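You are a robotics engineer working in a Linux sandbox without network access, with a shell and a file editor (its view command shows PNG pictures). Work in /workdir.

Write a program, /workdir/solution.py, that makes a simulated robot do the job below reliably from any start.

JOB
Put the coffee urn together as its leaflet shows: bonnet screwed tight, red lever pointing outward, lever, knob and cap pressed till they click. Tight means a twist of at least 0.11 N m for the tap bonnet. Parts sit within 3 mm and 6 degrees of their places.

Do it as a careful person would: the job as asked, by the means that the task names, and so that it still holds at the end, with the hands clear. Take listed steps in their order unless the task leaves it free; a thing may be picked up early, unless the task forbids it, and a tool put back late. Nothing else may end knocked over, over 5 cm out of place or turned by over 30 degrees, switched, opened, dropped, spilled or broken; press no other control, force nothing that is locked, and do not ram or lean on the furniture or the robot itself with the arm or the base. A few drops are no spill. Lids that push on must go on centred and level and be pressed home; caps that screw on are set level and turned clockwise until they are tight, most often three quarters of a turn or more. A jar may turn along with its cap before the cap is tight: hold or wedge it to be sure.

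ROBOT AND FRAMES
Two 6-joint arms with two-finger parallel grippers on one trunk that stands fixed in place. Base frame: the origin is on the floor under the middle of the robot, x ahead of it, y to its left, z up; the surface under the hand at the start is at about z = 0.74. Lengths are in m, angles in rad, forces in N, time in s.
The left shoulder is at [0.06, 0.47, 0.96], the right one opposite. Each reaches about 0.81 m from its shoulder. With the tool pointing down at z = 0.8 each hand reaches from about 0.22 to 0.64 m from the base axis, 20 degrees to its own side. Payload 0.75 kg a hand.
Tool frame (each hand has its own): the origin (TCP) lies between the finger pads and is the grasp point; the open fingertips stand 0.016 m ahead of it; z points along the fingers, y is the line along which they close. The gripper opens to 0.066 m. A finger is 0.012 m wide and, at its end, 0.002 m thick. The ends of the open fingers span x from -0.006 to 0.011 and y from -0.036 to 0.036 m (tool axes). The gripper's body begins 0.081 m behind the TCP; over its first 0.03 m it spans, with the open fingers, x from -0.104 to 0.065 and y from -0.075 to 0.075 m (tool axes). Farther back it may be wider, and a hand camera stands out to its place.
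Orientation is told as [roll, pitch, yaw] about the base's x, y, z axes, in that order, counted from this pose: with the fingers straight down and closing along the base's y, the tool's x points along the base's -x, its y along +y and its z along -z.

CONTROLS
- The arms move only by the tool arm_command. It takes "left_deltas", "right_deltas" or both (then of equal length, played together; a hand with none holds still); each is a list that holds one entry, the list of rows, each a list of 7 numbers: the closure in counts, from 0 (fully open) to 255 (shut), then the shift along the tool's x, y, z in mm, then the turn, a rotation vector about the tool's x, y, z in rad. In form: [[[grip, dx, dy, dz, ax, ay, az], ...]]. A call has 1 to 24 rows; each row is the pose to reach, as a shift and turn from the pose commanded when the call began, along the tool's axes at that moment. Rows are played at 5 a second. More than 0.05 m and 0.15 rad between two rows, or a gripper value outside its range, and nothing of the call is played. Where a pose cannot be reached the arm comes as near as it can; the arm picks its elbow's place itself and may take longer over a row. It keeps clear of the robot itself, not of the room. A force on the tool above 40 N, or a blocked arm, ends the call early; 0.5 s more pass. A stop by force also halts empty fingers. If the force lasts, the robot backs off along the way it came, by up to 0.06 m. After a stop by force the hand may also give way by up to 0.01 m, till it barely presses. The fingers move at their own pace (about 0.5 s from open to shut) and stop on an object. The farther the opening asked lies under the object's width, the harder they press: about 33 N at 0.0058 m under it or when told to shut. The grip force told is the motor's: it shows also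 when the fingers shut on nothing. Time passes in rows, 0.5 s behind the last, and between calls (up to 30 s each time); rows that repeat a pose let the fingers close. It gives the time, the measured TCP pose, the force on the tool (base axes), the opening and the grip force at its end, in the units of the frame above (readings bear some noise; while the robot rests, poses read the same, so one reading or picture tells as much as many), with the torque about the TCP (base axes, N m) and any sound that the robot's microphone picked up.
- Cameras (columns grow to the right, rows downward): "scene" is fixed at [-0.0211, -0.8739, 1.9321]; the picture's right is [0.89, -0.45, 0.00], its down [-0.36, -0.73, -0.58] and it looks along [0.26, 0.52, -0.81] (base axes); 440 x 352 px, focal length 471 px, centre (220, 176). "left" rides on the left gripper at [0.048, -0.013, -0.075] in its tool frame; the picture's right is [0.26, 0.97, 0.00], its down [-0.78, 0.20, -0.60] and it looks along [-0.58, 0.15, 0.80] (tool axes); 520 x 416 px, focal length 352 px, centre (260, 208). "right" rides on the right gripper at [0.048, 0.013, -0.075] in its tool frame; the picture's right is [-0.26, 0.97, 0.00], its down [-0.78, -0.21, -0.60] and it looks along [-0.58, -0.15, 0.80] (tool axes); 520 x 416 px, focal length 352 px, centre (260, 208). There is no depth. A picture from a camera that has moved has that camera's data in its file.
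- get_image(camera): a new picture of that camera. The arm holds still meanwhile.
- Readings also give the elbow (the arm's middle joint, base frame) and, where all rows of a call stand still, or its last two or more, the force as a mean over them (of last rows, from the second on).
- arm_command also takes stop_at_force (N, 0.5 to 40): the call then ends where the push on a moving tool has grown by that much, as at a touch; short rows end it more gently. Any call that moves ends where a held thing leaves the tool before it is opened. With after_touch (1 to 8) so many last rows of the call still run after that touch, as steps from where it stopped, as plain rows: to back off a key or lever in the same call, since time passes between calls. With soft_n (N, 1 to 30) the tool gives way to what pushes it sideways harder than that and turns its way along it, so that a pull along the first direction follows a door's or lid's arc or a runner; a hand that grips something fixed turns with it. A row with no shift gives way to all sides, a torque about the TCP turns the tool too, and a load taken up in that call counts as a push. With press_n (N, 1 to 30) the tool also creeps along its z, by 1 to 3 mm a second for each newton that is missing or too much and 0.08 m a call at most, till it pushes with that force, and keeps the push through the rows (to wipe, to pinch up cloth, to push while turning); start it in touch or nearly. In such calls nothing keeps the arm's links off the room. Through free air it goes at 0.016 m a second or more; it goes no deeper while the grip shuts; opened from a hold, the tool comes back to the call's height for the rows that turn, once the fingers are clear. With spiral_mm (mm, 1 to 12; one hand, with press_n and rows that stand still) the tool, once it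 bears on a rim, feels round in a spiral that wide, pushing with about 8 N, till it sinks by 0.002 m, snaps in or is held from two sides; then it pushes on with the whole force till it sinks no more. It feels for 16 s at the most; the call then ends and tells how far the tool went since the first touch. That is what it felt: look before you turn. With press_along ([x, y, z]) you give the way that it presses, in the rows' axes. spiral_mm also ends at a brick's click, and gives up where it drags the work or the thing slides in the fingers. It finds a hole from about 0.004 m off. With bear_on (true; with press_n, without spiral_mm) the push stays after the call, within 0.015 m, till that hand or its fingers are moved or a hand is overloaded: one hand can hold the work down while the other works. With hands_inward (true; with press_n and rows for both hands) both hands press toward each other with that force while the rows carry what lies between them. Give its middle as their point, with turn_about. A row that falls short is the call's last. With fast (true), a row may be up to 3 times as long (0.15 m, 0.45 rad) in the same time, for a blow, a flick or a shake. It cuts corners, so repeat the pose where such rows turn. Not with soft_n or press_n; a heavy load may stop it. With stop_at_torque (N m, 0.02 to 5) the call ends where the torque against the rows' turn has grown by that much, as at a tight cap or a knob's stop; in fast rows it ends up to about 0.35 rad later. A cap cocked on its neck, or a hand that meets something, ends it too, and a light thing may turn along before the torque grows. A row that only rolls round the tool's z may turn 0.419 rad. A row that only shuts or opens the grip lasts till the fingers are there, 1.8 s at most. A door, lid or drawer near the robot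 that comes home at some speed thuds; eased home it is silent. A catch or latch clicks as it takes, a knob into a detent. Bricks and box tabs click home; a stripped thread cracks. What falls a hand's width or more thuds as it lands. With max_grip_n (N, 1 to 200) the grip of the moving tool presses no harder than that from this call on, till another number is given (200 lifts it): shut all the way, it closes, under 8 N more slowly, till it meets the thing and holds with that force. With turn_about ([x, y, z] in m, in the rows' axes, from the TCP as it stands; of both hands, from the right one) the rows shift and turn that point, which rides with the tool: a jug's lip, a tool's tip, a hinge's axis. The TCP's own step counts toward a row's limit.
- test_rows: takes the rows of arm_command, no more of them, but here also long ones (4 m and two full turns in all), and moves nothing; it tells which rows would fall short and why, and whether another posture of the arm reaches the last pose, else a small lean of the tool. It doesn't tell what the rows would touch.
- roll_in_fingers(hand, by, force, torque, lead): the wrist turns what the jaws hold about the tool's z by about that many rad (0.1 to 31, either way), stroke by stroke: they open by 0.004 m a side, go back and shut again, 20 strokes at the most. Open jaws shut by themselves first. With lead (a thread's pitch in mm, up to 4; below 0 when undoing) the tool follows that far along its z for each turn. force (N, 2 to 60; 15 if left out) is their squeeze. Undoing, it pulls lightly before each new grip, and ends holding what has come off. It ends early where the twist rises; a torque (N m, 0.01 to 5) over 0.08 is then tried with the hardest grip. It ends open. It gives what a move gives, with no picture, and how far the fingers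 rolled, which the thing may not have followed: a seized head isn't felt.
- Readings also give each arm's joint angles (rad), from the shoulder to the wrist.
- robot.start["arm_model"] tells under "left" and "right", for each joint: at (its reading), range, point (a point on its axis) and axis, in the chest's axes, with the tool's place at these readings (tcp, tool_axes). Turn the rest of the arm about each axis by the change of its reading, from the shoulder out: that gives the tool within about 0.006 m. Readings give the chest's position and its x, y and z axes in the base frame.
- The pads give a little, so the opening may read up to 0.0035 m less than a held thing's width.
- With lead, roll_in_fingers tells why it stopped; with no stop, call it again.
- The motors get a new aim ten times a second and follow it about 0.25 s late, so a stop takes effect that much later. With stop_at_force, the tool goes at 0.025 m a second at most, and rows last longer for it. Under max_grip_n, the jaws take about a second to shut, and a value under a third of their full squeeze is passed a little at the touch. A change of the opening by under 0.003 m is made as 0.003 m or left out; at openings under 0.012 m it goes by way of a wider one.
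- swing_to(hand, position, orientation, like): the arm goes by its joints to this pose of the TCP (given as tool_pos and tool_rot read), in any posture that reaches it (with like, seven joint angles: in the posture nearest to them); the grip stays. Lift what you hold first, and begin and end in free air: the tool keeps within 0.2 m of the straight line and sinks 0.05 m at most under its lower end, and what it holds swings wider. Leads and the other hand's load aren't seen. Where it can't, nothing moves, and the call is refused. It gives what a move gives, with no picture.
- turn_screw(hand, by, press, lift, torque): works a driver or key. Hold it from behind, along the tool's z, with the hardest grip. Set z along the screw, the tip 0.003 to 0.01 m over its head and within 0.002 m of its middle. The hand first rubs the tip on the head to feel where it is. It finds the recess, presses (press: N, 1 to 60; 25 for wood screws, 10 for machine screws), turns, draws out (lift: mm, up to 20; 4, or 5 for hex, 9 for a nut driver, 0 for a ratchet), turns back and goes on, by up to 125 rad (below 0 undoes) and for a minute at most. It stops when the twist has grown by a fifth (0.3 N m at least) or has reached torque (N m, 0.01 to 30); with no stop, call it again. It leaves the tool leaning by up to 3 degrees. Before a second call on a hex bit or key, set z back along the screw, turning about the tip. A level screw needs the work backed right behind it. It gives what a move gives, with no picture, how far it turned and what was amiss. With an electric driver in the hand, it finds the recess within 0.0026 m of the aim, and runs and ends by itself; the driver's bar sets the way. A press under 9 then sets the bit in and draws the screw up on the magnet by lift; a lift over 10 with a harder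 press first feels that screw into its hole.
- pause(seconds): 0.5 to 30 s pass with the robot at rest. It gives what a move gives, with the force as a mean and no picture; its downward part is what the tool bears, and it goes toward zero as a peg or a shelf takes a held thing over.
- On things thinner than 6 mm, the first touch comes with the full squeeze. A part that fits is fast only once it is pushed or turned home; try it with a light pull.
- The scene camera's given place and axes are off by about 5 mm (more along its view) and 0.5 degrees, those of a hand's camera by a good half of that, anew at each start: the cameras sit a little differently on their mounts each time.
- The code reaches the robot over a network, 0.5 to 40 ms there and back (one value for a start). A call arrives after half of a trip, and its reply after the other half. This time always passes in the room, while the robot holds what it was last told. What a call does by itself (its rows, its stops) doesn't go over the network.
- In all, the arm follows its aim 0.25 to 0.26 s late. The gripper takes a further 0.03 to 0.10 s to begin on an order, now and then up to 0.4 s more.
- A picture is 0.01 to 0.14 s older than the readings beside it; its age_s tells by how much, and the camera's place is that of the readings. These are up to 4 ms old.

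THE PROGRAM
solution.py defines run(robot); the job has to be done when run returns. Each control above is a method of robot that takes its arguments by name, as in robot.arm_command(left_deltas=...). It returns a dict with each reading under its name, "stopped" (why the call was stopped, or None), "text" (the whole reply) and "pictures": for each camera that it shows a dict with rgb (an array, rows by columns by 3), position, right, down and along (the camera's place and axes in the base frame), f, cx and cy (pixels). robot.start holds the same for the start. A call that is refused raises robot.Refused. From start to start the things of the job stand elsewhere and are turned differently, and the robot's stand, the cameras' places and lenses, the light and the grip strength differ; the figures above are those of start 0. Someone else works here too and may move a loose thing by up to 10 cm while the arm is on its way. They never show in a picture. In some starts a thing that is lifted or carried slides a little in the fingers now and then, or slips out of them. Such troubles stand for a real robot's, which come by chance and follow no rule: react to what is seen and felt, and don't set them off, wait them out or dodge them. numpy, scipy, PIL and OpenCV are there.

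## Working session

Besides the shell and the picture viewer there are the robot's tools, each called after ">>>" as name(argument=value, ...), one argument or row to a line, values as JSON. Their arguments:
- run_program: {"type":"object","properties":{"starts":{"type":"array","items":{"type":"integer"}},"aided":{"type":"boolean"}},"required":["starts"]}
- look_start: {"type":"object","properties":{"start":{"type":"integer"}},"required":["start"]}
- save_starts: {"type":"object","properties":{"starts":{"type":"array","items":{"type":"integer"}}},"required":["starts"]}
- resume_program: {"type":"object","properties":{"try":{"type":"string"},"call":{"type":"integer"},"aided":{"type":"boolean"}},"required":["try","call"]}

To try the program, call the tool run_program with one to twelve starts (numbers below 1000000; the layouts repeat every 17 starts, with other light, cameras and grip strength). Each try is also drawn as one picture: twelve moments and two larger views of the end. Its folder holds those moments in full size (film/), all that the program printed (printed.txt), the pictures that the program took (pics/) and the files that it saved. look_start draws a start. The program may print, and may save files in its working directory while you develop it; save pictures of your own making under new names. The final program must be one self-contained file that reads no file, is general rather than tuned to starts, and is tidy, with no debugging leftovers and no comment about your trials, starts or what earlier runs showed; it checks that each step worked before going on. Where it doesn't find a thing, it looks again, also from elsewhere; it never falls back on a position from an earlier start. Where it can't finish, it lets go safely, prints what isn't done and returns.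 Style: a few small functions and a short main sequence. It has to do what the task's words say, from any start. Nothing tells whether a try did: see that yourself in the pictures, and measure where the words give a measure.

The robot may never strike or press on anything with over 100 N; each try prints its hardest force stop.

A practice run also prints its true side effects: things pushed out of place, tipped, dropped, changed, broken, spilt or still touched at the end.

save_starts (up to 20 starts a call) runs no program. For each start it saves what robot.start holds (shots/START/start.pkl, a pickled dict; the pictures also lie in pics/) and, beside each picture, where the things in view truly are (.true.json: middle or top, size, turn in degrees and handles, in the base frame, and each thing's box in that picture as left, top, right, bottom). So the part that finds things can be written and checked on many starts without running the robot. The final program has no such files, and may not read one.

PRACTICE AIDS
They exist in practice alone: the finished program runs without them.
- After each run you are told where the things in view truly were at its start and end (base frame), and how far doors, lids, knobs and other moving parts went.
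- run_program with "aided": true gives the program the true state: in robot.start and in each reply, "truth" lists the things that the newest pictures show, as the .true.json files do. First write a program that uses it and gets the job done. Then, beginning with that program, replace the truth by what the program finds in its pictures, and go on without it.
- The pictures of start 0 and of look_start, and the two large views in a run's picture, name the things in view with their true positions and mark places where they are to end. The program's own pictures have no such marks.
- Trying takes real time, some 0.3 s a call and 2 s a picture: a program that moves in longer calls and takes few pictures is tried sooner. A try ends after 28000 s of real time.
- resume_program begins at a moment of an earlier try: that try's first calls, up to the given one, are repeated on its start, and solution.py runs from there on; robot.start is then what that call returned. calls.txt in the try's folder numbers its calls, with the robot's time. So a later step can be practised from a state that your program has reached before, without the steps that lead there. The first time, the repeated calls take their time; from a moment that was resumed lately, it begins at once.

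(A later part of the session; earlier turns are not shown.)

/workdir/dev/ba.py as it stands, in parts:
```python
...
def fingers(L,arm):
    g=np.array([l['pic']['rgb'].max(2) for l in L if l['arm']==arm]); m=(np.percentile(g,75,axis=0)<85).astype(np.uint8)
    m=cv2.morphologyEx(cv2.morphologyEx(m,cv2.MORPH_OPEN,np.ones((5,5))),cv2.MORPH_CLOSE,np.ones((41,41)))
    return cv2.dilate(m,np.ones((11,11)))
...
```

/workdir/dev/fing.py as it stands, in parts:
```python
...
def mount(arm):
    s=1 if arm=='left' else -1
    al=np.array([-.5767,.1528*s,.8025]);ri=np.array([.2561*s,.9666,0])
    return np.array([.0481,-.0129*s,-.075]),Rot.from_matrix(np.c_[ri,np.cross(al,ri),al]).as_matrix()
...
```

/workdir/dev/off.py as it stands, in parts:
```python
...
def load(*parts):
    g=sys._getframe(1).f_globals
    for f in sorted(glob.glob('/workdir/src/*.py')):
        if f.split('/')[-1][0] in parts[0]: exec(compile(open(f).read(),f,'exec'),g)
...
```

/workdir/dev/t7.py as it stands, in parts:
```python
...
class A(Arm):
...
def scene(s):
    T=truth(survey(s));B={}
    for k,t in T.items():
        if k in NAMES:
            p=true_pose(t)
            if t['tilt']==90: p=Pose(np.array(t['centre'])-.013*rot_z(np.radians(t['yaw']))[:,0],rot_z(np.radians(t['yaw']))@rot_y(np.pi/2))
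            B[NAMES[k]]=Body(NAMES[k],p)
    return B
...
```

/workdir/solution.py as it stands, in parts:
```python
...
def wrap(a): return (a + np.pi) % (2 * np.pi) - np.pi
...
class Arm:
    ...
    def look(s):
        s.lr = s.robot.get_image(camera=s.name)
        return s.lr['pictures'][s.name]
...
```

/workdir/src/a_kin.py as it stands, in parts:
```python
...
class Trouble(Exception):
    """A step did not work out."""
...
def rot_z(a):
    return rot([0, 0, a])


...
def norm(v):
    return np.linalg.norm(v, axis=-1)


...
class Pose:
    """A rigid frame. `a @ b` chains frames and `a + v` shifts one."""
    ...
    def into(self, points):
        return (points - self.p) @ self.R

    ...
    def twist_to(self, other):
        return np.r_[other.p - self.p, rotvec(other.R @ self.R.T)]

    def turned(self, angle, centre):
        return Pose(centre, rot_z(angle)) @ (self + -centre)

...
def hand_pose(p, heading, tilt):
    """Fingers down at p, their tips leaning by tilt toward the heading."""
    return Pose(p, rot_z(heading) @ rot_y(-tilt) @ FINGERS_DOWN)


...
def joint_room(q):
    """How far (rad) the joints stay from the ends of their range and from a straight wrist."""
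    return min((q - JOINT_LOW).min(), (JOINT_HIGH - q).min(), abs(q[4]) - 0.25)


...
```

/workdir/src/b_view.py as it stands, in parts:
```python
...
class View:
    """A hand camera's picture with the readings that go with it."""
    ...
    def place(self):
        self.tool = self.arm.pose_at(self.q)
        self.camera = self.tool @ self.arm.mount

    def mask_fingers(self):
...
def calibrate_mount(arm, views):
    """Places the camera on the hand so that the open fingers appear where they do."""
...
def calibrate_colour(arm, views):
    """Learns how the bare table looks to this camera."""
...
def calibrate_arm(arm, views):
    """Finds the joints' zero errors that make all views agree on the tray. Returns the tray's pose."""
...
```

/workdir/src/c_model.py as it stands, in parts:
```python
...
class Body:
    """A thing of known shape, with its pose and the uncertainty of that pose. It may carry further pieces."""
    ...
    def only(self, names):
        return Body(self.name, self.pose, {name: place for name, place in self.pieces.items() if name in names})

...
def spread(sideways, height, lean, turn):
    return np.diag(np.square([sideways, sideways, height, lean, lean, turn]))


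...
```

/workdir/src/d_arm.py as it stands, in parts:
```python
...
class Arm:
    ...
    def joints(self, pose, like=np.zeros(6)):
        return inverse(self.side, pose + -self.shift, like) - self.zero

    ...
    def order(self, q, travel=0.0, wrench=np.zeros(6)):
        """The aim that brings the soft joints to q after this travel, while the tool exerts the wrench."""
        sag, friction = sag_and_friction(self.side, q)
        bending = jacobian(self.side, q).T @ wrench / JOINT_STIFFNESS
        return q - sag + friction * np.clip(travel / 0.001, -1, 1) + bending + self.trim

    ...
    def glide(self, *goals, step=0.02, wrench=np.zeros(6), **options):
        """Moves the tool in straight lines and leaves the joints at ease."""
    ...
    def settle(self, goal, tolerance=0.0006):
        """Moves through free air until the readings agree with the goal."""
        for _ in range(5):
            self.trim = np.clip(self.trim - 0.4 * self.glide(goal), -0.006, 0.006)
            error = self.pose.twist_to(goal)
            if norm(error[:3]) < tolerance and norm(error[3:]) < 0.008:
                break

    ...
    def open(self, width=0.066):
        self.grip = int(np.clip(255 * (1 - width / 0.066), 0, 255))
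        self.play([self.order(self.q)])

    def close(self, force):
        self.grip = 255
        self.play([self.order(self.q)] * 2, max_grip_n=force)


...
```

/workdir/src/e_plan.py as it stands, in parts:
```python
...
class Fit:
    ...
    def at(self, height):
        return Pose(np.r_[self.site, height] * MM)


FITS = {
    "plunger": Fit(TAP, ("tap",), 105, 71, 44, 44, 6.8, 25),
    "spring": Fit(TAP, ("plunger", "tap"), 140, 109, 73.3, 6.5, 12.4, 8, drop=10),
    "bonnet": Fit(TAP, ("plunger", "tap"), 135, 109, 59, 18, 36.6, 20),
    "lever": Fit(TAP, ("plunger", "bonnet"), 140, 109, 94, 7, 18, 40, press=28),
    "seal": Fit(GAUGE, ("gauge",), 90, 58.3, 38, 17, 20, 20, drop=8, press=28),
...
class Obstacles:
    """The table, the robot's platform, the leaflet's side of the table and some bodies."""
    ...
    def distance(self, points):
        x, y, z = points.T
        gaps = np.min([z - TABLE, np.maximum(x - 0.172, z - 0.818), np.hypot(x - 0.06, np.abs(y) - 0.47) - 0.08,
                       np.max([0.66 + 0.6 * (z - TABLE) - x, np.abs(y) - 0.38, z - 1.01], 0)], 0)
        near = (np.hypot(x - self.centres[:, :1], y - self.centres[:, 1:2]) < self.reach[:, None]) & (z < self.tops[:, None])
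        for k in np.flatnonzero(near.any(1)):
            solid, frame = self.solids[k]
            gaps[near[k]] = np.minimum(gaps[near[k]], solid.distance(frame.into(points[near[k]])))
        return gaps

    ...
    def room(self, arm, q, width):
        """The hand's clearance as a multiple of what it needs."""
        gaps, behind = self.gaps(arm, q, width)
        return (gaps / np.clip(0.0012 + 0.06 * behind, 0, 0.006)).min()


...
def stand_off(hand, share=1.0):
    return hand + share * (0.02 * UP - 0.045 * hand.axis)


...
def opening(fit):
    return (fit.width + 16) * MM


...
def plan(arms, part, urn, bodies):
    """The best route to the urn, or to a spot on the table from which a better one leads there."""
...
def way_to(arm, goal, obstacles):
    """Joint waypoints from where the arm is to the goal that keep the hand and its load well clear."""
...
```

```bash
cd /workdir && cat > src/g_skills.py <<'E'


# ------------------------------------------------------------------ skills

PARKED = (0.22, 0.45, 1.08)
SURVEY = [(0.28, 0.20, 1.03, -0.3, -0.4), (0.50, 0.22, 1.03, 1.4, -0.4), (0.36, 0.25, 1.02, 0.9, 0.2), (0.43, 0.46, 1.01, 0.3, -0.4),
          (0.52, 0.39, 1.02, -1.1, -0.4), (0.25, 0.52, 1.02, -1.5, -0.4), (0.33, 0.28, 1.02, -0.9, 0.15)]


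def station(arm, x, y, z, heading=0.0, tilt=0.0):
    """A pose given for the left arm, mirrored for the right one."""
    return hand_pose((x, arm.side * y, z), arm.side * heading, tilt)


class Cell:
    """The two arms and what is known about the things on the table."""

    def __init__(self, robot):
        self.arms = [Arm(robot, "right"), Arm(robot, "left")]
        self.bodies = {}

    @property
    def urn(self):
        return self.bodies["urn"]

    def obstacles(self, arm):
        return Obstacles([body for body in self.bodies.values() if body is not arm.held])

    def travel(self, arm, goal):
        other = self.arms[arm is self.arms[0]]
        for mover, pose in ((other, station(other, *PARKED)), (arm, goal)):
            if mover is arm or norm(mover.pose.p - pose.p) > 0.02:
                for q in way_to(mover, pose, self.obstacles(mover)):
                    mover.swing(q)

    def reachable(self, arm, pose):
        q = arm.joints(pose, arm.q)
        return joint_room(q) > 0 and np.abs(q - arm.q).max() < 0.8 and self.obstacles(arm).room(arm, q, arm.width) > 1


def survey(arm):
    """Looks over the arm's half of the table and calibrates the arm on the way. Returns the views and the tray."""
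    views = []
    for pose in SURVEY:
        arm.swing(arm.joints(station(arm, *pose)))
        views.append(arm.look())
    arm.swing(arm.joints(station(arm, *PARKED)))
    calibrate_mount(arm, views)
    calibrate_colour(arm, views)
    for view in views:
        view.place()
        view.mask_fingers()
    return views, Body(f"{arm.name} tray", calibrate_arm(arm, views))


def glance(arm, body, others):
    body.covariance = body.covariance + spread(0.25 * MM, 0.25 * MM, 0, 0)
    return refit(body, arm.look(), others)


def study(cell, arm, body, hand, others):
    """Fits a body from both sides of a hand pose, where the arm can get there."""
    for sideways in (0.03, -0.03):
        pose = hand + sideways * hand.R[:, 1]
        if cell.reachable(arm, pose):
            arm.glide(pose)
            glance(arm, body, others)


def pick(cell, part, route):
    arm, fit, others = route.arm, FITS[part.name], list(cell.bodies.values())
    arm.open(opening(fit))
    cell.travel(arm, stand_off(part.pose @ route.grasp))
    part.covariance = spread(3 * MM, 1.5 * MM, 0.01, 0.05)
    glance(arm, part, others)
    study(cell, arm, part, arm.pose, others)
    arm.glide(stand_off(part.pose @ route.grasp, 0.8), stand_off(part.pose @ route.grasp, 0.3))
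    glance(arm, part, others)
    arm.settle(part.pose @ route.grasp, 0.001)
    arm.close(fit.squeeze)
    if abs(arm.width - fit.width * MM) > 0.005:
        arm.open(opening(fit))
        arm.glide(stand_off(arm.pose))
        raise Trouble(f"missed the {part.name}")
    arm.held, arm.in_hand = part, arm.pose.inv() @ part.pose
    arm.in_hand.p[1] = 0
    arm.glide(arm.pose + 0.04 * UP)


def check_hold(arm, others=()):
    """Finds how the held part sits between the fingers."""
    part, tool = arm.held, arm.pose
    pinch = tool.out(FINGERTIP - [0, 0, 0.004])
    swing = np.r_[np.cross(tool.R[:, 1], part.pose.p - pinch), tool.R[:, 1]] * 0.015
    sideways = np.r_[tool.R[:, 1], 0, 0, 0] * MM
    part.covariance = spread(0.4 * MM, 1.0 * MM, 0.005, 0.05) + np.outer(swing, swing) + np.outer(sideways, sideways)
    quality = refit(part, arm.look(), others)
    arm.in_hand = tool.inv() @ part.pose
    return quality


def release(arm):
    fit = FITS[arm.held.name]
    arm.held = None
    arm.open(opening(fit))
    arm.glide(stand_off(arm.pose))


def lower(arm, goal, step=0.004):
    """Lowers the held part toward its goal until something stops it. Returns the height that is left."""
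    while (left := arm.held.pose.p[2] - goal.p[2]) > 0.001:
        move = min(left, step)
        arm.glide((goal + (left - move) * UP) @ arm.in_hand.inv())
        if left - (arm.held.pose.p[2] - goal.p[2]) < 0.4 * move:
            break
    return arm.held.pose.p[2] - goal.p[2]


def push(arm, force, at):
    """Bears down with this force at a point, without pulling sideways."""
    pose = arm.pose
    wrench = np.r_[force, np.cross(at - pose.p, force)]
    aim = arm.order(arm.q, arm.joints(pose + -0.003 * UP, arm.q) - arm.q, wrench)
    arm.play([(arm.aim + aim) / 2, aim, aim])


def set_down(cell, route):
    arm = route.arm
    goal = Pose(route.spot.p, route.spot.R @ rot_z(route.turn))
    cell.travel(arm, (goal + 0.04 * UP) @ arm.in_hand.inv())
    check_hold(arm)
    arm.settle((goal + 0.006 * UP) @ arm.in_hand.inv())
    lower(arm, goal + -0.004 * UP, 0.003)
    arm.held.pose = Pose(np.r_[arm.held.pose.p[:2], TABLE], rot_z(arm.held.pose.yaw))
    release(arm)


def scout(cell, name, route):
    """Measures where a part is to go, with the empty hand in nearly the posture that will bring it."""
    arm, fit, urn = route.arm, FITS[name], cell.urn
    hand = urn.pose @ fit.at(fit.entry + 8) @ Pose(R=rot_z(route.turn)) @ route.grasp
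    arm.open()
    cell.travel(arm, stand_off(hand + -min(fit.hold, 15) * MM * UP, 0.7))
    urn.covariance = spread(3 * MM, 1.5 * MM, 0.003, 0.02)
    glance(arm, urn, [])
    site, rest = urn.only(fit.guides), urn.only(set(urn.pieces) - set(fit.guides))
    site.covariance = spread(1.5 * MM, 1.5 * MM, 0.0005, 0.0005)
    glance(arm, site, [rest])
    study(cell, arm, site, arm.pose, [rest])
    return site, rest
E
cat > dev/hooks.py <<'E'


# ===== dev hooks
import pickle, time, copy
LOG = dict(views=[], fits=[], moves=[], notes=[])
TRUTH = {}
NAMES={'coffee urn':'urn','tap plunger':'plunger','tap spring':'spring','tap bonnet':'bonnet','tap lever':'lever','gauge seal':'seal','gauge tube':'tube','gauge cap':'cap','pump tube':'pump','grounds basket':'basket','water spreader':'spreader','urn lid':'lid','sight knob':'knob'}
np.set_printoptions(precision=1, suppress=True, linewidth=200, floatmode='fixed')
def true_pose(t):
    n=t['name'];R=rot_z(np.radians(t['yaw']-90));p=np.r_[t['centre'][:2],t['foot_top_z'][0]]
    if n=='coffee urn': p=p+R@[-.0305,-.026,0]
    if n=='tap lever': p=p+R@[-.0165,0,0]
    return Pose(p,R)
def plain(b): return dict(name=b.name, pose=(b.pose.p.copy(), b.pose.R.copy()), pieces={k:(v.p.copy(), v.R.copy()) for k,v in b.pieces.items()}, cov=b.covariance.copy())
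def _look(self):
    r = self.robot.get_image(camera=self.name); pic = r['pictures'][self.name]
    v = View(self, pic); v.index = len(LOG['views'])
    for t in r.get('truth') or []:
        if t['name'] in NAMES: TRUTH[NAMES[t['name']]] = dict(t, view=v.index)
    LOG['views'].append(dict(arm=self.name, q=self.q, width=self.width, f=pic['f'], cx=pic['cx'], cy=pic['cy'], t=self.reply['t'], truth=r.get('truth'),
        jpg=cv2.imencode('.png', pic['rgb'])[1]))
    return v
Arm.look = _look
_refit = refit
VERBOSE = True
def refit(body, view, others=()):
    before = plain(body); p0 = body.pose
    q = _refit(body, view, others)
    import sys
    f = sys._getframe(1); tag = f.f_code.co_name + '<' + f.f_back.f_code.co_name
    LOG['fits'].append(dict(view=view.index, tag=tag, before=before, after=plain(body), quality=q, others=[plain(o) for o in others if o is not body]))
    if VERBOSE: print(f"  fit{len(LOG['fits'])-1} v{view.index} {tag} {'+'.join(list(body.pieces)[:2])} q{q:.2f} d", p0.twist_to(body.pose)*[1e3,1e3,1e3,57.3,57.3,57.3])
    return q
_play = Arm.play
def play(self, aims, **options):
    q0 = self.q; _play(self, aims, **options); r = self.reply; n = self.name
    extra = [l for l in r['text'].split('\n') if not l.startswith(('t:', 'left_', 'right_', 'chest')) and l.strip()]
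    LOG['moves'].append(dict(arm=n, q0=q0, aims=np.array(aims), q=self.q, trim=self.trim.copy(), F=r[n+'_contact_force'], T=r[n+'_wrist_torque'], t=r['t'], w=self.width, g=r[n+'_grasp_force'], extra=extra, held=self.held and self.held.name))
    extra = [l for l in extra if 'picture' not in l.lower() and not l.startswith('truth')]
    if extra or r['stopped']: print('  TEXT', r['t'], r['stopped'], [e[:150] for e in extra[:3]])
Arm.play = play
def dump(cell):
    LOG['cal'] = {a.name: dict(zero=a.zero, shift=a.shift, mount=(a.mount.p, a.mount.R), table_colour=a.table_colour) for a in cell.arms}
    pickle.dump(LOG, open('log.pkl', 'wb'))
def force(arm): return np.array(arm.reply[arm.name+'_contact_force'])
E
cat > dev/m1.py <<'E'
import traceback
def mech(cell, name):
    part, fit = cell.bodies[name], FITS[name]
    print('==', name, time.strftime('%X'))
    for _ in range(3):
        route = plan(cell.arms, part, cell.urn, list(cell.bodies.values()))
        print(' route', route.arm.name, round(route.cost, 1), 'tilt', round(np.degrees(np.arctan2(-route.grasp.R[2,0], -route.grasp.R[2,2]))), route.spot and route.spot.p*1000)
        if route.cost == np.inf: raise Trouble('no route')
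        if not route.spot: break
        pick(cell, part, route); set_down(cell, route)
    arm = route.arm
    site, rest = scout(cell, name, route)
    pick(cell, part, route)
    print(' width', arm.width*1000, arm.reply[arm.name+'_grasp_force'])
    goal = lambda h: site.pose @ fit.at(h) @ Pose(R=rot_z(route.turn))
    hand = lambda h: goal(h) @ arm.in_hand.inv()
    height = lambda: site.pose.into(part.pose.p)[2]*1000
    def rep(tag): print(f' {tag} h {height():.1f} lat', (part.pose.p-goal(height()).p)[:2]*1000, f'lean {np.degrees(part.pose.lean):.1f} F', force(arm), 'T', np.array(arm.reply[arm.name+'_wrist_torque'])*100)
    cell.travel(arm, hand(fit.arrive))
    check_hold(arm)
    arm.settle(hand(fit.entry + 6)); rep('hover')
    if fit.site != POT or name == 'knob':
        glance(arm, site, [rest, part]); arm.settle(hand(fit.entry + 4)); rep('hover')
    floor = next((h for h in np.arange(fit.seat - 14, fit.entry) if cell.obstacles(arm).room(arm, arm.joints(hand(h), arm.q), arm.width) > 0.6), fit.entry)
    print(' floor', floor)
    left = lower(arm, goal(floor)); rep('lowered')
    arm.look()
    if left > 0.0015 and name not in ('spring',):
        for F in (3, 6, 9) + ((13, 17, 21) if fit.press else ()):
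            push(arm, -F * UP, part.pose.p); rep(f'push {F}')
            if 'click' in arm.reply['text']: break
        if name == 'bonnet': screw(cell, arm, part, rep)
        arm.play([arm.order(arm.q)] * 2); rep('ease')
    release(arm); arm.look()
    t = TRUTH[name]; u = TRUTH['urn']; up = true_pose(u)
    print(' TRUTH', t['view'], 'z', (np.array(t['foot_top_z'])-TABLE)*1000, 'lat', up.into(np.array(t['centre']))[:2]*1000, 'tilt', t['tilt'], 'yaw', t['yaw']-u['yaw'], 'urn', up.p*1000, u['tilt'])
    del cell.bodies[name]
    cell.urn.pieces[name] = fit.at((t['foot_top_z'][0]-TABLE)*1000)
def screw(cell, arm, part, rep):
    fit = FITS['bonnet']; centre = part.pose.p.copy(); mid = arm.pose
    for k in range(7):
        a0 = 0 if k == 0 else SCREW_STROKE
        z = arm.pose.p[2] - mid.p[2]
        for a in np.linspace(a0, -SCREW_STROKE, 3)[1:]:
            arm.glide(mid.turned(a, centre) + (arm.pose.p[2] - mid.p[2]) * UP, wrench=np.r_[-5 * UP, 0, 0, 0]); rep(f'turn {k} {a:.2f} got {np.degrees(wrap(arm.pose.yaw-mid.yaw)):.1f}')
        arm.play([arm.order(arm.q)] * 2); z = arm.pose.p[2] - mid.p[2]
        arm.open(opening(fit))
        arm.glide(*[mid.turned(a, centre) + z * UP for a in np.linspace(-SCREW_STROKE, SCREW_STROKE, 7)[1:]]); arm.settle(mid.turned(SCREW_STROKE, centre) + z * UP)
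        arm.look(); t = TRUTH['bonnet']; print('  bonnet', t['foot_top_z'], t['yaw'], t['tilt'], TRUTH['urn']['centre'], TRUTH['urn']['yaw'])
        arm.close(fit.squeeze)
def run(robot):
    cell = Cell(robot)
    try:
        for arm in cell.arms: arm.swing(arm.joints(station(arm, *PARKED)))
        for arm in cell.arms:
            views, tray = survey(arm); cell.bodies[tray.name] = tray
        for n, t in TRUTH.items(): cell.bodies[n] = Body(n, true_pose(t))
        for name in ORDER(robot):
            try: mech(cell, name)
            except Trouble as e:
                print('TROUBLE', e)
                for arm in cell.arms:
                    if arm.held: release(arm)
    except Exception: traceback.print_exc(file=__import__('sys').stdout)
    dump(cell)
def ORDER(robot):
    return list(FITS)
E
cat > dev/mk.sh <<'E'
#!/bin/bash
# usage: mk.sh [dev tails...]
cd /workdir; cat src/*.py > solution.py; for t in "$@"; do cat dev/$t.py >> solution.py; done; python3 -m py_compile solution.py && wc -l solution.py
E
chmod +x dev/mk.sh; dev/mk.sh hooks m1
```

```text
1121 solution.py
```

>>> run_program(
  starts=[18],
  aided=true,
)

```text
start 18: the program ran to its end; ended at 62 s after 44 calls; force stops 0; side effects: none; picture: runs/012_start18/film.png
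truly, at the start (base frame, m): coffee urn middle [0.543, -0.079, 0.827], turned -94.0 degrees; pump tube middle [0.47, -0.542, 0.813], turned 136.0 degrees; grounds basket middle [0.515, -0.353, 0.768], turned 70.0 degrees; water spreader middle [0.342, 0.244, 0.761], turned -86.0 degrees; urn lid middle [0.491, 0.321, 0.763], turned -86.0 degrees; tap plunger middle [0.248, -0.323, 0.773], turned -163.0 degrees; tap spring middle [0.323, -0.48, 0.752], turned 121.0 degrees; gauge seal middle [0.292, -0.335, 0.757], turned 41.0 degrees; gauge tube middle [0.455, -0.45, 0.805], turned -90.0 degrees; sight knob middle [0.331, 0.404, 0.758], turned -12.0 degrees; tap bonnet middle [0.35, -0.403, 0.761], turned -54.0 degrees; tap lever middle [0.284, -0.243, 0.754], turned -157.0 degrees; gauge cap middle [0.349, -0.314, 0.752], turned -73.0 degrees; parts tray middle [0.43, 0.302, 0.746], turned -86.0 degrees; parts tray middle [0.42, -0.365, 0.755], turned -90.0 degrees
truly, at the end (base frame, m): coffee urn middle [0.543, -0.079, 0.827], turned -94.0 degrees; pump tube middle [0.47, -0.542, 0.813], turned 136.0 degrees; grounds basket middle [0.515, -0.353, 0.768], turned 70.0 degrees; water spreader middle [0.342, 0.244, 0.761], turned -86.0 degrees; urn lid middle [0.491, 0.321, 0.763], turned -86.0 degrees; tap plunger middle [0.248, -0.323, 0.773], turned -163.0 degrees; tap spring middle [0.323, -0.48, 0.752], turned 121.0 degrees; gauge seal middle [0.292, -0.335, 0.757], turned 41.0 degrees; gauge tube middle [0.455, -0.45, 0.805], turned -90.0 degrees; tap bonnet middle [0.35, -0.403, 0.761], turned -54.0 degrees; tap lever middle [0.284, -0.243, 0.754], turned -157.0 degrees; gauge cap middle [0.349, -0.314, 0.752], turned -73.0 degrees; parts tray middle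 [0.42, -0.365, 0.755], turned -90.0 degrees; parts tray middle [0.43, 0.302, 0.746], turned -86.0 degrees
== plunger 20:54:33
 route right 1.3 tilt -30 None
  TEXT 35.0 None ["right joints allow a turn about the tool's z of: [2.793, -3.142]"]
TROUBLE the right arm has no clear way
== spring 20:54:36
 route right 1.0 tilt 30 None
  TEXT 37.1 None ["right joints allow a turn about the tool's z of: [2.793, -3.142]"]
TROUBLE the right arm has no clear way
== bonnet 20:54:39
 route right 0.8 tilt 20 None
  TEXT 39.3 None ["right joints allow a turn about the tool's z of: [2.793, -3.142]"]
TROUBLE the right arm has no clear way
== lever 20:54:42
 route right 0.8 tilt 20 None
  TEXT 41.6 None ["right joints allow a turn about the tool's z of: [2.793, -3.142]"]
TROUBLE the right arm has no clear way
== seal 20:54:45
 route right 1.2 tilt 30 None
  TEXT 43.8 None ["right joints allow a turn about the tool's z of: [2.793, -3.142]"]
TROUBLE the right arm has no clear way
== tube 20:54:48
 route right 0.5 tilt 10 None
  TEXT 46.0 None ["right joints allow a turn about the tool's z of: [2.793, -3.142]"]
TROUBLE the right arm has no clear way
== cap 20:54:51
 route right 0.5 tilt 20 None
  TEXT 48.3 None ["right joints allow a turn about the tool's z of: [2.793, -3.142]"]
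TROUBLE the right arm has no clear way
== pump 20:54:54
 route right 1.0 tilt 40 None
  TEXT 50.4 None ["right joints allow a turn about the tool's z of: [2.793, -3.142]"]
TROUBLE the right arm has no clear way
== basket 20:54:56
 route right 0.9 tilt 30 None
  TEXT 52.5 None ["right joints allow a turn about the tool's z of: [2.793, -3.142]"]
TROUBLE the right arm has no clear way
== spreader 20:54:59
 route left 2.2 tilt 10 [320.0  -0.0 740.0]
  TEXT 57.8 None ["left joints allow a turn about the tool's z of: [3.142, -2.793]"]
TROUBLE the left arm has no clear way
== lid 20:55:07
 route left 2.0 tilt 50 None
  TEXT 60.3 None ["left joints allow a turn about the tool's z of: [3.142, -2.793]"]
TROUBLE the left arm has no clear way
== knob 20:55:11
 route left 1.9 tilt 50 None
  TEXT 62.4 None ["left joints allow a turn about the tool's z of: [3.142, -2.793]"]
TROUBLE the left arm has no clear way
```

```bash
cd /workdir && python3 - <<'E'
p='src/e_plan.py';s=open(p).read()
s=s.replace('''        gaps = np.min([z - TABLE, np.maximum(x - 0.172, z - 0.818), np.hypot(x - 0.06, np.abs(y) - 0.47) - 0.08,
                       np.max([0.66 + 0.6 * (z - TABLE) - x, np.abs(y) - 0.38, z - 1.01], 0)], 0)
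''','''        platform = np.maximum(x - 0.172, z - 0.818)
        columns = np.maximum(np.hypot(x - 0.06, np.abs(y) - 0.47) - 0.08, z - 0.99)
        leaflet = np.max([0.66 + 0.6 * (z - TABLE) - x, np.abs(y) - 0.38, z - 1.01], 0)
        gaps = np.min([z - TABLE, platform, columns, leaflet], 0)
''')
open(p,'w').write(s)
p='src/g_skills.py';s=open(p).read()
s=s.replace("PARKED = (0.22, 0.45, 1.08)","PARKED = (0.25, 0.45, 1.08)")
open(p,'w').write(s)
p='dev/hooks.py';s=open(p).read()
s=s.replace("('t:', 'left_', 'right_', 'chest')","('t:', 'left_', 'right_', 'chest', 'left joints allow', 'right joints allow')")
open(p,'w').write(s)
E
cat > dev/t8.py <<'E'
from t7 import *
load('g')
B=scene(18);a=A('right');a.width=.066;a.q=a.joints(station(a,*PARKED));urn=B['urn']
for n in ('plunger','spring','tube','pump'):
    r=plan([a],B[n],urn,list(B.values()));f=FITS[n]
    hand=urn.pose@f.at(f.entry+8)@Pose(R=rot_z(r.turn))@r.grasp
    for g in (stand_off(hand),stand_off(B[n].pose@r.grasp)):
        t=time.time();w=way_to(a,g,Obstacles(B.values()));print(n,len(w),time.time()-t);a.q=w[-1]
E
cd dev && python3 t8.py; cd ..; dev/mk.sh hooks m1
```

```text
plunger 1 0.026233911514282227
plunger 1 0.024906396865844727
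spring 1 0.019607067108154297
spring 1 0.02118659019470215
tube 1 0.030768871307373047
tube 2 0.0444788932800293
pump 2 0.05280351638793945
pump 2 0.029804706573486328
1123 solution.py
```

>>> run_program(
  starts=[18],
  aided=true,
)

```text
start 18: the program ran to its end; ended at 751 s after 635 calls; force stops 0; side effects: none; picture: runs/013_start18/film.png
truly, at the start (base frame, m): coffee urn middle [0.543, -0.079, 0.827], turned -94.0 degrees; pump tube middle [0.47, -0.542, 0.813], turned 136.0 degrees; grounds basket middle [0.515, -0.353, 0.768], turned 70.0 degrees; water spreader middle [0.342, 0.244, 0.761], turned -86.0 degrees; urn lid middle [0.491, 0.321, 0.763], turned -86.0 degrees; tap plunger middle [0.248, -0.323, 0.773], turned -163.0 degrees; tap spring middle [0.323, -0.48, 0.752], turned 121.0 degrees; gauge seal middle [0.292, -0.335, 0.757], turned 41.0 degrees; gauge tube middle [0.455, -0.45, 0.805], turned -90.0 degrees; sight knob middle [0.331, 0.404, 0.758], turned -12.0 degrees; tap bonnet middle [0.35, -0.403, 0.761], turned -54.0 degrees; tap lever middle [0.284, -0.243, 0.754], turned -157.0 degrees; gauge cap middle [0.349, -0.314, 0.752], turned -73.0 degrees; parts tray middle [0.43, 0.302, 0.746], turned -86.0 degrees; parts tray middle [0.42, -0.365, 0.755], turned -90.0 degrees
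truly, at the end (base frame, m): coffee urn middle [0.551, -0.097, 0.827], turned -120.0 degrees; pump tube middle [0.572, -0.033, 0.855], turned -106.0 degrees; grounds basket middle [0.586, -0.083, 0.838], turned 165.0 degrees; urn lid middle [0.572, -0.012, 0.915], turned -141.0 degrees; tap plunger middle [0.371, -0.095, 0.752], turned -61.0 degrees; tap spring middle [0.323, -0.48, 0.752], turned 121.0 degrees; gauge seal middle [0.524, -0.195, 0.802], turned 173.0 degrees; gauge tube middle [0.515, -0.198, 0.847], turned -45.0 degrees; tap bonnet middle [0.474, -0.021, 0.825], turned 56.0 degrees; tap lever middle [0.284, -0.243, 0.754], turned -157.0 degrees; gauge cap middle [0.547, -0.207, 0.748], turned -112.0 degrees; parts tray middle [0.42, -0.365, 0.755], turned -90.0 degrees; parts tray middle [0.43, 0.302, 0.746], turned -86.0 degrees; coffee urn leaflet middle [0.86, -0.089, 0.873], turned -99.0 degrees
 -0.0]
  fit97 v134 glance<pick lid q0.68 d [-0.2  0.1  0.2 -0.0  0.0 -0.0]
 width 39.300000000000004 32.7
  fit98 v135 check_hold<mech lid q0.59 d [-0.3  0.2  0.3 -0.0  0.1  0.1]
 hover h 180.6 lat [-0.1 -0.0] lean 0.2 F [-1.4  0.9 -2.5] T [ -5.0 -14.0   3.0]
 floor 151.5
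 lowered h 175.0 lat [ 1.0 -1.0] lean 0.4 F [ 0.9 -0.2  0.0] T [-23.0 -15.0   1.0]
 push 3 h 174.6 lat [-0.5  0.9] lean 0.6 F [-4.7  5.6  5.2] T [-32.0  -7.0  -5.0]
 push 6 h 172.4 lat [-3.2  4.3] lean 1.6 F [ 6.2 -6.6 11.7] T [-5.0 -2.0 -3.0]
 push 9 h 170.4 lat [-8.2  9.1] lean 3.1 F [ 4.5 -4.9 15.4] T [-22.0 -15.0   2.0]
 ease h 170.1 lat [-9.2 10.3] lean 3.2 F [ 0.7 -0.4 -1.3] T [-1.0 -6.0 -1.0]
 TRUTH 137 z [153.0 230.0] lat [ 48.2 -22.9] tilt 11 yaw -15.0 urn [590.5 -90.4 740.0] 0
== knob 21:10:37
 route left 1.7 tilt 50 None
  fit99 v138 glance<scout urn+tap q0.15 d [ 0.5  2.4 -0.9 -0.0  0.0  0.1]
  fit100 v139 glance<scout lid q0.19 d [-1.2 -0.4 -1.1  0.0 -0.0 -0.0]
  fit101 v140 glance<study lid q0.00 d [0.0 0.0 0.0 0.0 0.0 0.0]
  fit102 v141 glance<study lid q0.13 d [-0.1 -0.4 -0.7  0.0  0.0 -0.0]
  fit103 v142 glance<pick knob q0.32 d [-0.4 -0.0  0.6 -0.2 -0.1 -0.0]
  fit104 v143 glance<study knob q0.36 d [-0.3  0.3  0.0 -0.1 -0.0  0.0]
  fit105 v144 glance<study knob q0.29 d [ 0.1 -0.7 -0.1 -0.1 -0.1  0.0]
  fit106 v145 glance<pick knob q0.23 d [-0.1  0.1  0.2 -0.1 -0.1  0.0]
 width 34.5 32.9
  fit107 v146 check_hold<mech knob q0.21 d [ 0.6 -0.5  0.7 -0.3 -0.3 -0.1]
 hover h 217.6 lat [ 0.5 -0.4] lean 0.8 F [ 5.7 -6.2  7.9] T [8.0 2.0 2.0]
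  fit108 v147 glance<mech lid q0.08 d [-0.5 -0.1  0.5 -0.0 -0.0  0.0]
 hover h 217.1 lat [ 2.0 -1.3] lean 1.2 F [ 5.0 -6.0  7.2] T [ -7.0 -11.0   1.0]
 floor 183
 lowered h 216.5 lat [0.3 1.4] lean 0.1 F [-0.1 -0.3  2.5] T [ 2.0 -3.0  0.0]
 push 3 h 216.1 lat [-0.9  4.0] lean 0.6 F [ 7.0 -5.8  8.8] T [ -3.0 -18.0   0.0]
 push 6 h 214.8 lat [-4.5  8.4] lean 2.1 F [ 4.3 -4.9 11.6] T [-28.0 -23.0   4.0]
 push 9 h 199.7 lat [-11.5  14.8] lean 5.3 F [ 7.1 -6.0 10.0] T [-39.0 -29.0   2.0]
 push 13 h 199.7 lat [-21.4  20.6] lean 7.4 F [ 6.9 -8.9 21.7] T [-30.0 -34.0  -2.0]
 push 17 h 198.9 lat [-31.7  29.0] lean 10.2 F [11.0 -9.8 28.3] T [-41.0 -35.0  -5.0]
 push 21 h 196.4 lat [-42.8  42.9] lean 14.3 F [  9.9 -10.1  34.0] T [-34.0 -40.0  -8.0]
 ease h 198.2 lat [-44.2  41.3] lean 14.2 F [-3.6  3.6 -1.2] T [-11.0  -9.0  -1.0]
  TEXT 749.1 None ['heard: thud']
 TRUTH 149 z [-6.0 42.0] lat [ 137.6 -131.5] tilt 90 yaw 226.0 urn [590.4 -89.7 740.0] 0
```

```bash
cd /workdir; sed -n 1,150p runs/013_start18/printed.txt | cut -c1-150
```

```text
== plunger 20:56:44
 route right 0.5 tilt 10 None
  fit0 v14 glance<scout urn+tap q0.36 d [-0.9  6.6  0.6  0.1  0.0  0.0]
  fit1 v15 glance<scout tap q0.26 d [-1.3 -1.0 -0.9  0.0 -0.0  0.0]
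  fit2 v16 glance<study tap q0.22 d [-0.8 -0.6  1.0  0.0  0.0  0.0]
  fit3 v17 glance<study tap q0.26 d [-0.2 -0.2 -0.3  0.0 -0.0  0.0]
  fit4 v18 glance<pick plunger q0.65 d [-3.0 -1.3  0.1  0.1 -0.4 -0.0]
  fit5 v19 glance<study plunger q0.66 d [-0.5  0.2  1.0 -0.1 -0.0  0.0]
  fit6 v20 glance<study plunger q0.63 d [ 0.3  0.5  0.7 -0.0  0.0 -0.0]
  fit7 v21 glance<pick plunger q0.62 d [ 0.2 -0.0 -0.3  0.0  0.0  0.0]
 width 5.7 31.8
  fit8 v22 check_hold<mech plunger q0.62 d [-0.1 -0.1  1.0 -0.1  0.4  0.1]
 hover h 77.2 lat [-0.7 -1.2] lean 0.2 F [-2.9 -4.6 -1.7] T [  9.0 -15.0  -2.0]
  fit9 v23 glance<mech tap q0.30 d [-0.2  0.1 -0.1  0.0  0.0 -0.0]
 hover h 76.2 lat [0.6 0.4] lean 0.1 F [ 1.2  0.9 -0.4] T [-11.0   3.0   1.0]
 floor 30
 lowered h 76.1 lat [1.1 1.3] lean 0.6 F [1.6 2.2 4.5] T [-10.0   9.0   0.0]
 push 3 h 75.9 lat [1.2 1.2] lean 0.6 F [ 0.9  1.4 12.7] T [-15.0  17.0  -2.0]
 push 6 h 75.8 lat [1.3 0.9] lean 0.7 F [ 2.6  4.6 14.9] T [ 3.0 -8.0 -2.0]
 push 9 h 75.3 lat [-1.2 -0.6] lean 0.6 F [ 0.0  0.7 14.6] T [ 17.0 -19.0   4.0]
 ease h 75.5 lat [-1.4 -0.3] lean 0.6 F [2.8 4.8 4.7] T [-25.0  13.0   3.0]
  TEXT 78.4 None ['heard: thud']
 TRUTH 25 z [-8.0 32.0] lat [201.0  54.0] tilt 83 yaw 33.0 urn [575.2 -55.2 740.0] 0
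== spring 20:57:39
 route right 0.6 tilt 20 None
  fit10 v26 glance<scout urn+tap q0.40 d [-1.0 -0.7  1.0  0.0  0.1  0.2]
  fit11 v27 glance<scout tap+plunger q0.51 d [-4.7 -2.4 -1.7  0.0 -0.0  0.0]
  fit12 v28 glance<study tap+plunger q0.52 d [-1.1 -1.1  2.5 -0.0  0.0  0.0]
  fit13 v29 glance<study tap+plunger q0.63 d [-0.7  0.3  0.9 -0.0  0.0  0.0]
  fit14 v30 glance<pick spring q0.58 d [-2.2 -0.3  0.8 -0.1  0.1 -0.0]
  fit15 v31 glance<study spring q0.55 d [ 0.0  0.0  0.1  0.0  0.1 -0.0]
  fit16 v32 glance<study spring q0.60 d [-0.1 -0.0 -0.1 -0.1  0.0  0.0]
  fit17 v33 glance<pick spring q0.54 d [ 0.2 -0.0 -0.2  0.1  0.0 -0.0]
TROUBLE missed the spring
== bonnet 20:58:01
 route right 0.7 tilt 20 None
  fit18 v34 glance<scout urn+tap q0.48 d [-2.0 -1.6  0.3  0.1  0.1  0.0]
  fit19 v35 glance<scout tap+plunger q0.54 d [-3.6 -2.2 -0.8  0.0 -0.0  0.0]
  fit20 v36 glance<study tap+plunger q0.53 d [-0.4 -0.3  1.2  0.0  0.0  0.0]
  fit21 v37 glance<study tap+plunger q0.57 d [-0.8  0.8  1.4  0.0  0.0 -0.0]
  fit22 v38 glance<pick bonnet q0.57 d [-2.6 -0.2  1.7  0.7 -0.2 -0.0]
  fit23 v39 glance<study bonnet q0.51 d [-0.4  0.3  0.5  0.2 -0.1 -0.0]
  fit24 v40 glance<study bonnet q0.56 d [ 0.0  0.4 -0.2  0.1 -0.0  0.0]
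  fit25 v41 glance<pick bonnet q0.60 d [ 0.1  0.3  0.1  0.3 -0.1 -0.0]
 width 36.8 18.8
  fit26 v42 check_hold<mech bonnet q0.56 d [-0.1 -0.3 -0.2 -0.1  0.4 -0.0]
 hover h 116.2 lat [1.1 0.3] lean 0.3 F [1.2 2.2 0.4] T [-5.0 -1.0 -4.0]
  fit27 v43 glance<mech tap+plunger q0.55 d [ 0.0  0.3 -0.1 -0.0  0.0 -0.0]
 hover h 112.8 lat [-0.7 -1.1] lean 0.3 F [-3.0 -3.2 -1.6] T [17.0 -9.0  2.0]
 floor 45
 lowered h 70.5 lat [0.2 0.2] lean 0.5 F [-3.6 -3.3  2.9] T [10.0 -8.0  3.0]
 push 3 h 70.4 lat [0.2 0.2] lean 0.6 F [2.8 4.0 9.7] T [-16.0  12.0  -8.0]
 push 6 h 70.3 lat [0.2 0.4] lean 0.8 F [ 5.1  5.6 12.7] T [-10.0  11.0  -2.0]
 push 9 h 67.4 lat [-4.0  0.1] lean 0.6 F [ 3.3  5.7 10.6] T [ 15.0 -29.0   8.0]
 turn 0 -0.23 got -13.4 h 70.1 lat [-1.4 -0.1] lean 1.2 F [3.4 2.3 1.7] T [ 26.0 -28.0   7.0]
 turn 0 -0.45 got -26.2 h 69.8 lat [-1.8 -0.8] lean 0.7 F [5.4 5.6 5.2] T [-12.0 -15.0  -3.0]
  bonnet [0.81, 0.844] 28.0 0 [0.542, -0.079, 0.827] -94.0
 turn 1 0.00 got -0.4 h 69.7 lat [-3.7 -1.8] lean 0.6 F [ 3.8  3.5 -0.4] T [13.0 -6.0  7.0]
 turn 1 -0.45 got -26.2 h 69.6 lat [-4.1 -1.5] lean 0.5 F [-0.8 -2.2  2.8] T [ 16.0 -26.0   8.0]
  bonnet [0.81, 0.844] -25.0 0 [0.541, -0.079, 0.827] -93.0
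 turn 2 0.00 got -0.8 h 69.9 lat [-2.4 -2.3] lean 0.5 F [6.7 7.0 4.5] T [-6.0  0.0 -6.0]
 turn 2 -0.45 got -26.5 h 69.7 lat [-3.1 -2.9] lean 0.5 F [3.5 1.7 3.7] T [3.0 2.0 1.0]
  bonnet [0.809, 0.843] -76.0 0 [0.541, -0.079, 0.827] -93.0
 turn 3 0.00 got -0.5 h 69.4 lat [-5.4 -3.3] lean 0.8 F [ 1.5  1.3 -0.3] T [ 39.0 -17.0   8.0]
 turn 3 -0.45 got -26.4 h 69.3 lat [-5.3 -3.3] lean 0.6 F [3.1 3.1 6.1] T [-10.0  -2.0  -8.0]
  bonnet [0.809, 0.843] -122.0 0 [0.54, -0.079, 0.827] -92.0
 turn 4 0.00 got -0.8 h 69.9 lat [-1.6 -3.0] lean 0.5 F [5.7 5.6 2.4] T [4.0 8.0 0.0]
 turn 4 -0.45 got -26.1 h 70.0 lat [-1.7 -4.7] lean 0.0 F [2.4 2.4 7.6] T [-15.0  -4.0   0.0]
  bonnet [0.809, 0.843] -175.0 0 [0.54, -0.079, 0.827] -92.0
 turn 5 0.00 got -0.7 h 71.6 lat [-1.6 -4.5] lean 0.6 F [6.1 3.0 3.4] T [ -7.0 -11.0  -5.0]
 turn 5 -0.45 got -26.4 h 71.3 lat [-1.7 -6.9] lean 0.2 F [2.5 0.3 4.6] T [-14.0  -9.0   2.0]
  bonnet [0.808, 0.842] 134.0 0 [0.539, -0.079, 0.827] -91.0
 turn 6 0.00 got -1.1 h 71.0 lat [-2.2 -4.7] lean 0.6 F [6.2 6.6 5.7] T [-11.0  21.0  -7.0]
 turn 6 -0.45 got -26.6 h 70.9 lat [-2.7 -7.0] lean 0.2 F [-2.3 -4.8  2.1] T [ 29.0 -17.0   9.0]
  bonnet [0.808, 0.842] 86.0 0 [0.539, -0.08, 0.827] -91.0
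 ease h 71.8 lat [-2.0 -1.8] lean 0.4 F [-1.7 -2.5  0.1] T [ 21.0 -19.0   4.0]
 TRUTH 52 z [ 68.0 102.0] lat [135.4   1.6] tilt 0 yaw 177.0 urn [569.4 -54.1 740.0] 0
== lever 21:01:13
 route right inf tilt -60 None
TROUBLE no route
== seal 21:01:16
 route right 0.9 tilt 20 None
  fit28 v53 glance<scout urn+tap q0.35 d [-5.2  0.8  1.7 -0.2 -0.1 -0.5]
  fit29 v54 glance<scout gauge q0.46 d [-0.0 -1.0  1.8 -0.0 -0.0  0.0]
  fit30 v55 glance<study gauge q0.53 d [-0.3 -0.0 -0.1 -0.0 -0.0 -0.0]
  fit31 v56 glance<study gauge q0.48 d [ 0.1 -0.1 -0.1 -0.0 -0.0  0.0]
  fit32 v57 glance<pick seal q0.67 d [-3.0 -1.5  0.1  0.3 -0.0 -0.0]
  fit33 v58 glance<study seal q0.68 d [-0.5  0.7  1.1  0.1 -0.1 -0.1]
  fit34 v59 glance<study seal q0.67 d [0.4 0.7 0.6 0.1 0.1 0.1]
  fit35 v60 glance<pick seal q0.64 d [-0.1 -0.2  0.1  0.2  0.0 -0.0]
 width 10.8 17.3
  fit36 v61 check_hold<mech seal q0.27 d [-3.1  0.0 -1.2 -0.2 -0.0 -0.0]
 hover h 63.3 lat [-0.3 -1.4] lean 0.3 F [-4.0 -0.7 -1.5] T [  1.0 -19.0  -5.0]
  fit37 v62 glance<mech gauge q0.46 d [ 0.1 -0.0  0.2 -0.0  0.0 -0.0]
 hover h 62.8 lat [0.2 0.1] lean 0.1 F [-0.3 -0.2 -0.1] T [ 5.0 -4.0 -8.0]
 floor 42.0
 lowered h 55.3 lat [0.4 0.6] lean 0.2 F [-0.7 -1.8  2.6] T [ 4.0 -3.0 -9.0]
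 push 3 h 52.8 lat [-0.5 -0.2] lean 0.2 F [1.8 0.7 6.7] T [-4.0  4.0  5.0]
 push 6 h 50.6 lat [-1.4 -0.6] lean 0.2 F [ 6.4  3.1 10.2] T [-1.0 11.0  7.0]
 push 9 h 48.8 lat [-2.3 -1.0] lean 0.8 F [ 5.4  3.2 12.9] T [  9.0 -14.0  -3.0]
 push 13 h 47.0 lat [-3.1 -1.8] lean 1.9 F [11.9  6.8 15.2] T [ 8.0 -8.0  1.0]
 push 17 h 41.4 lat [-5.5 -8.1] lean 3.7 F [10.6  5.4 14.8] T [ 13.0 -11.0   2.0]
 push 21 h 33.3 lat [-10.9 -15.9] lean 5.8 F [12.3  6.4 19.5] T [ 0.0  1.0 -2.0]
 ease h 43.0 lat [-10.6  -8.7] lean 5.4 F [-5.0 -0.5  3.3] T [  1.0 -19.0 -11.0]
 TRUTH 64 z [49.0 78.0] lat [  5.0 124.9] tilt 5 yaw -65.0 urn [574.1 -58.3 740.0] 0
== tube 21:02:40
 route right 0.4 tilt 10 None
  fit38 v65 glance<scout urn+tap q0.55 d [-2.8 -5.3 -0.3 -0.1  0.1 -0.8]
  fit39 v66 glance<scout gauge+seal q0.57 d [-2.3 -1.5 -1.0  0.0 -0.0 -0.0]
  fit40 v67 glance<study gauge+seal q0.51 d [0.2 0.1 0.0 0.0 0.0 0.0]
  fit41 v68 glance<study gauge+seal q0.49 d [-0.5 -0.1  0.6 -0.0 -0.0 -0.0]
  fit42 v69 glance<pick tube q0.40 d [-2.1  0.3  0.4 -0.0 -0.2  0.0]
  fit43 v70 glance<study tube q0.30 d [-0.7  0.2  0.7  0.0  0.1 -0.0]
  fit44 v71 glance<study tube q0.37 d [-0.6  1.0  0.7  0.2  0.1  0.1]
  fit45 v72 glance<pick tube q0.38 d [ 0.2  0.1 -0.1 -0.0  0.0  0.0]
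 width 10.6 23.3
  fit46 v73 check_hold<mech tube q0.40 d [ 0.0  0.5  0.1  0.2 -0.2  0.0]
 hover h 69.6 lat [-0.5  0.2] lean 0.4 F [2.8 2.4 1.1] T [-11.0  33.0   5.0]
  fit47 v74 glance<mech gauge+seal q0.36 d [-0.1 -0.1  0.1  0.0  0.0 -0.0]
 hover h 69.4 lat [-0.8  0.1] lean 0.3 F [2.3 1.9 0.7] T [ 9.0 22.0  0.0]
 floor 28.0
 lowered h 60.5 lat [1.0 1.9] lean 0.4 F [-6.1 -1.7 -0.7] T [21.0 -8.0 -2.0]
 push 3 h 59.8 lat [0.3 1.6] lean 0.2 F [-2.7 -0.8  6.7] T [ 11.0 -19.0  -4.0]
 push 6 h 53.2 lat [-2.8 -1.4] lean 0.7 F [-2.0  0.6  4.5] T [  9.0 -20.0   4.0]
 push 9 h 45.9 lat [-6.1 -6.8] lean 1.9 F [-0.1  1.4  8.0] T [ 10.0 -16.0  -1.0]
 push 13 h 43.2 lat [ -7.6 -11.9] lean 2.7 F [ 4.0  2.7 17.6] T [  0.0 -17.0  -3.0]
 push 17 h 35.1 lat [-12.8 -26.3] lean 4.9 F [-1.2 -0.7 15.7] T [  8.0 -10.0   2.0]
 push 21 h 27.7 lat [-18.2 -37.0] lean 6.8 F [ 1.0  1.7 18.7] T [13.0 -9.0  2.0]
 ease h 33.2 lat [-16.1 -28.7] lean 5.7 F [6.3 5.9 6.2] T [-12.0  14.0   1.0]
 TRUTH 76 z [ 45.0 168.0] lat [ 10.4 132.3] tilt 11 yaw 74.0 urn [575.4 -58.9 740.0] 0
== cap 21:04:03
 route right 0.4 tilt 10 None
  fit48 v77 glance<scout urn+tap q0.41 d [ 0.6 -0.8  0.3  0.1 -0.0 -0.5]
  fit49 v78 glance<scout seal+tube q0.18 d [-2.2  1.2 -0.3 -0.0 -0.0 -0.0]
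  fit50 v79 glance<study seal+tube q0.21 d [-0.0 -0.1  0.1 -0.0 -0.0 -0.0]
  fit51 v80 glance<study seal+tube q0.12 d [ 0.2 -0.0 -0.3  0.0  0.0  0.0]
  fit52 v81 glance<pick cap q0.58 d [-4.0 -0.1  0.3  0.0 -0.0  0.0]
  fit53 v82 glance<study cap q0.57 d [-0.1  0.1  0.9  0.1 -0.0  0.0]
  fit54 v83 glance<study cap q0.57 d [0.1 0.6 0.6 0.0 0.0 0.0]
  fit55 v84 glance<pick cap q0.59 d [ 0.2  0.0  0.4 -0.1 -0.1 -0.0]
 width 18.599999999999998 32.4
  fit56 v85 check_hold<mech cap q0.59 d [ 0.2  0.2 -1.4  0.9 -1.0  0.1]
 hover h 171.7 lat [ 0.2 -0.3] lean 0.1 F [2.1 0.9 0.1] T [-8.0  9.0  2.0]
  fit57 v86 glance<mech seal+tube q0.26 d [-0.4  0.1  0.1  0.0  0.0 -0.0]
 hover h 170.0 lat [1.4 0.9] lean 0.3 F [ 0.8  0.1 -0.7] T [ 10.0 -11.0  -2.0]
 floor 136
 lowered h 154.6 lat [-0.1 -0.0] lean 0.2 F [-6.3 -4.6 -1.6] T [ 10.0 -11.0  -1.0]
 push 3 h 149.5 lat [-1.6 -1.6] lean 0.8 F [-0.9 -0.3  0.8] T [  5.0 -13.0  -3.0]
 push 6 h 140.3 lat [-6.1 -3.7] lean 2.3 F [-2.7 -0.3  0.7] T [  9.0 -21.0  -2.0]
 push 9 h 131.2 lat [-11.5  -4.2] lean 3.7 F [5.8 4.5 4.5] T [-9.0  4.0  7.0]
```

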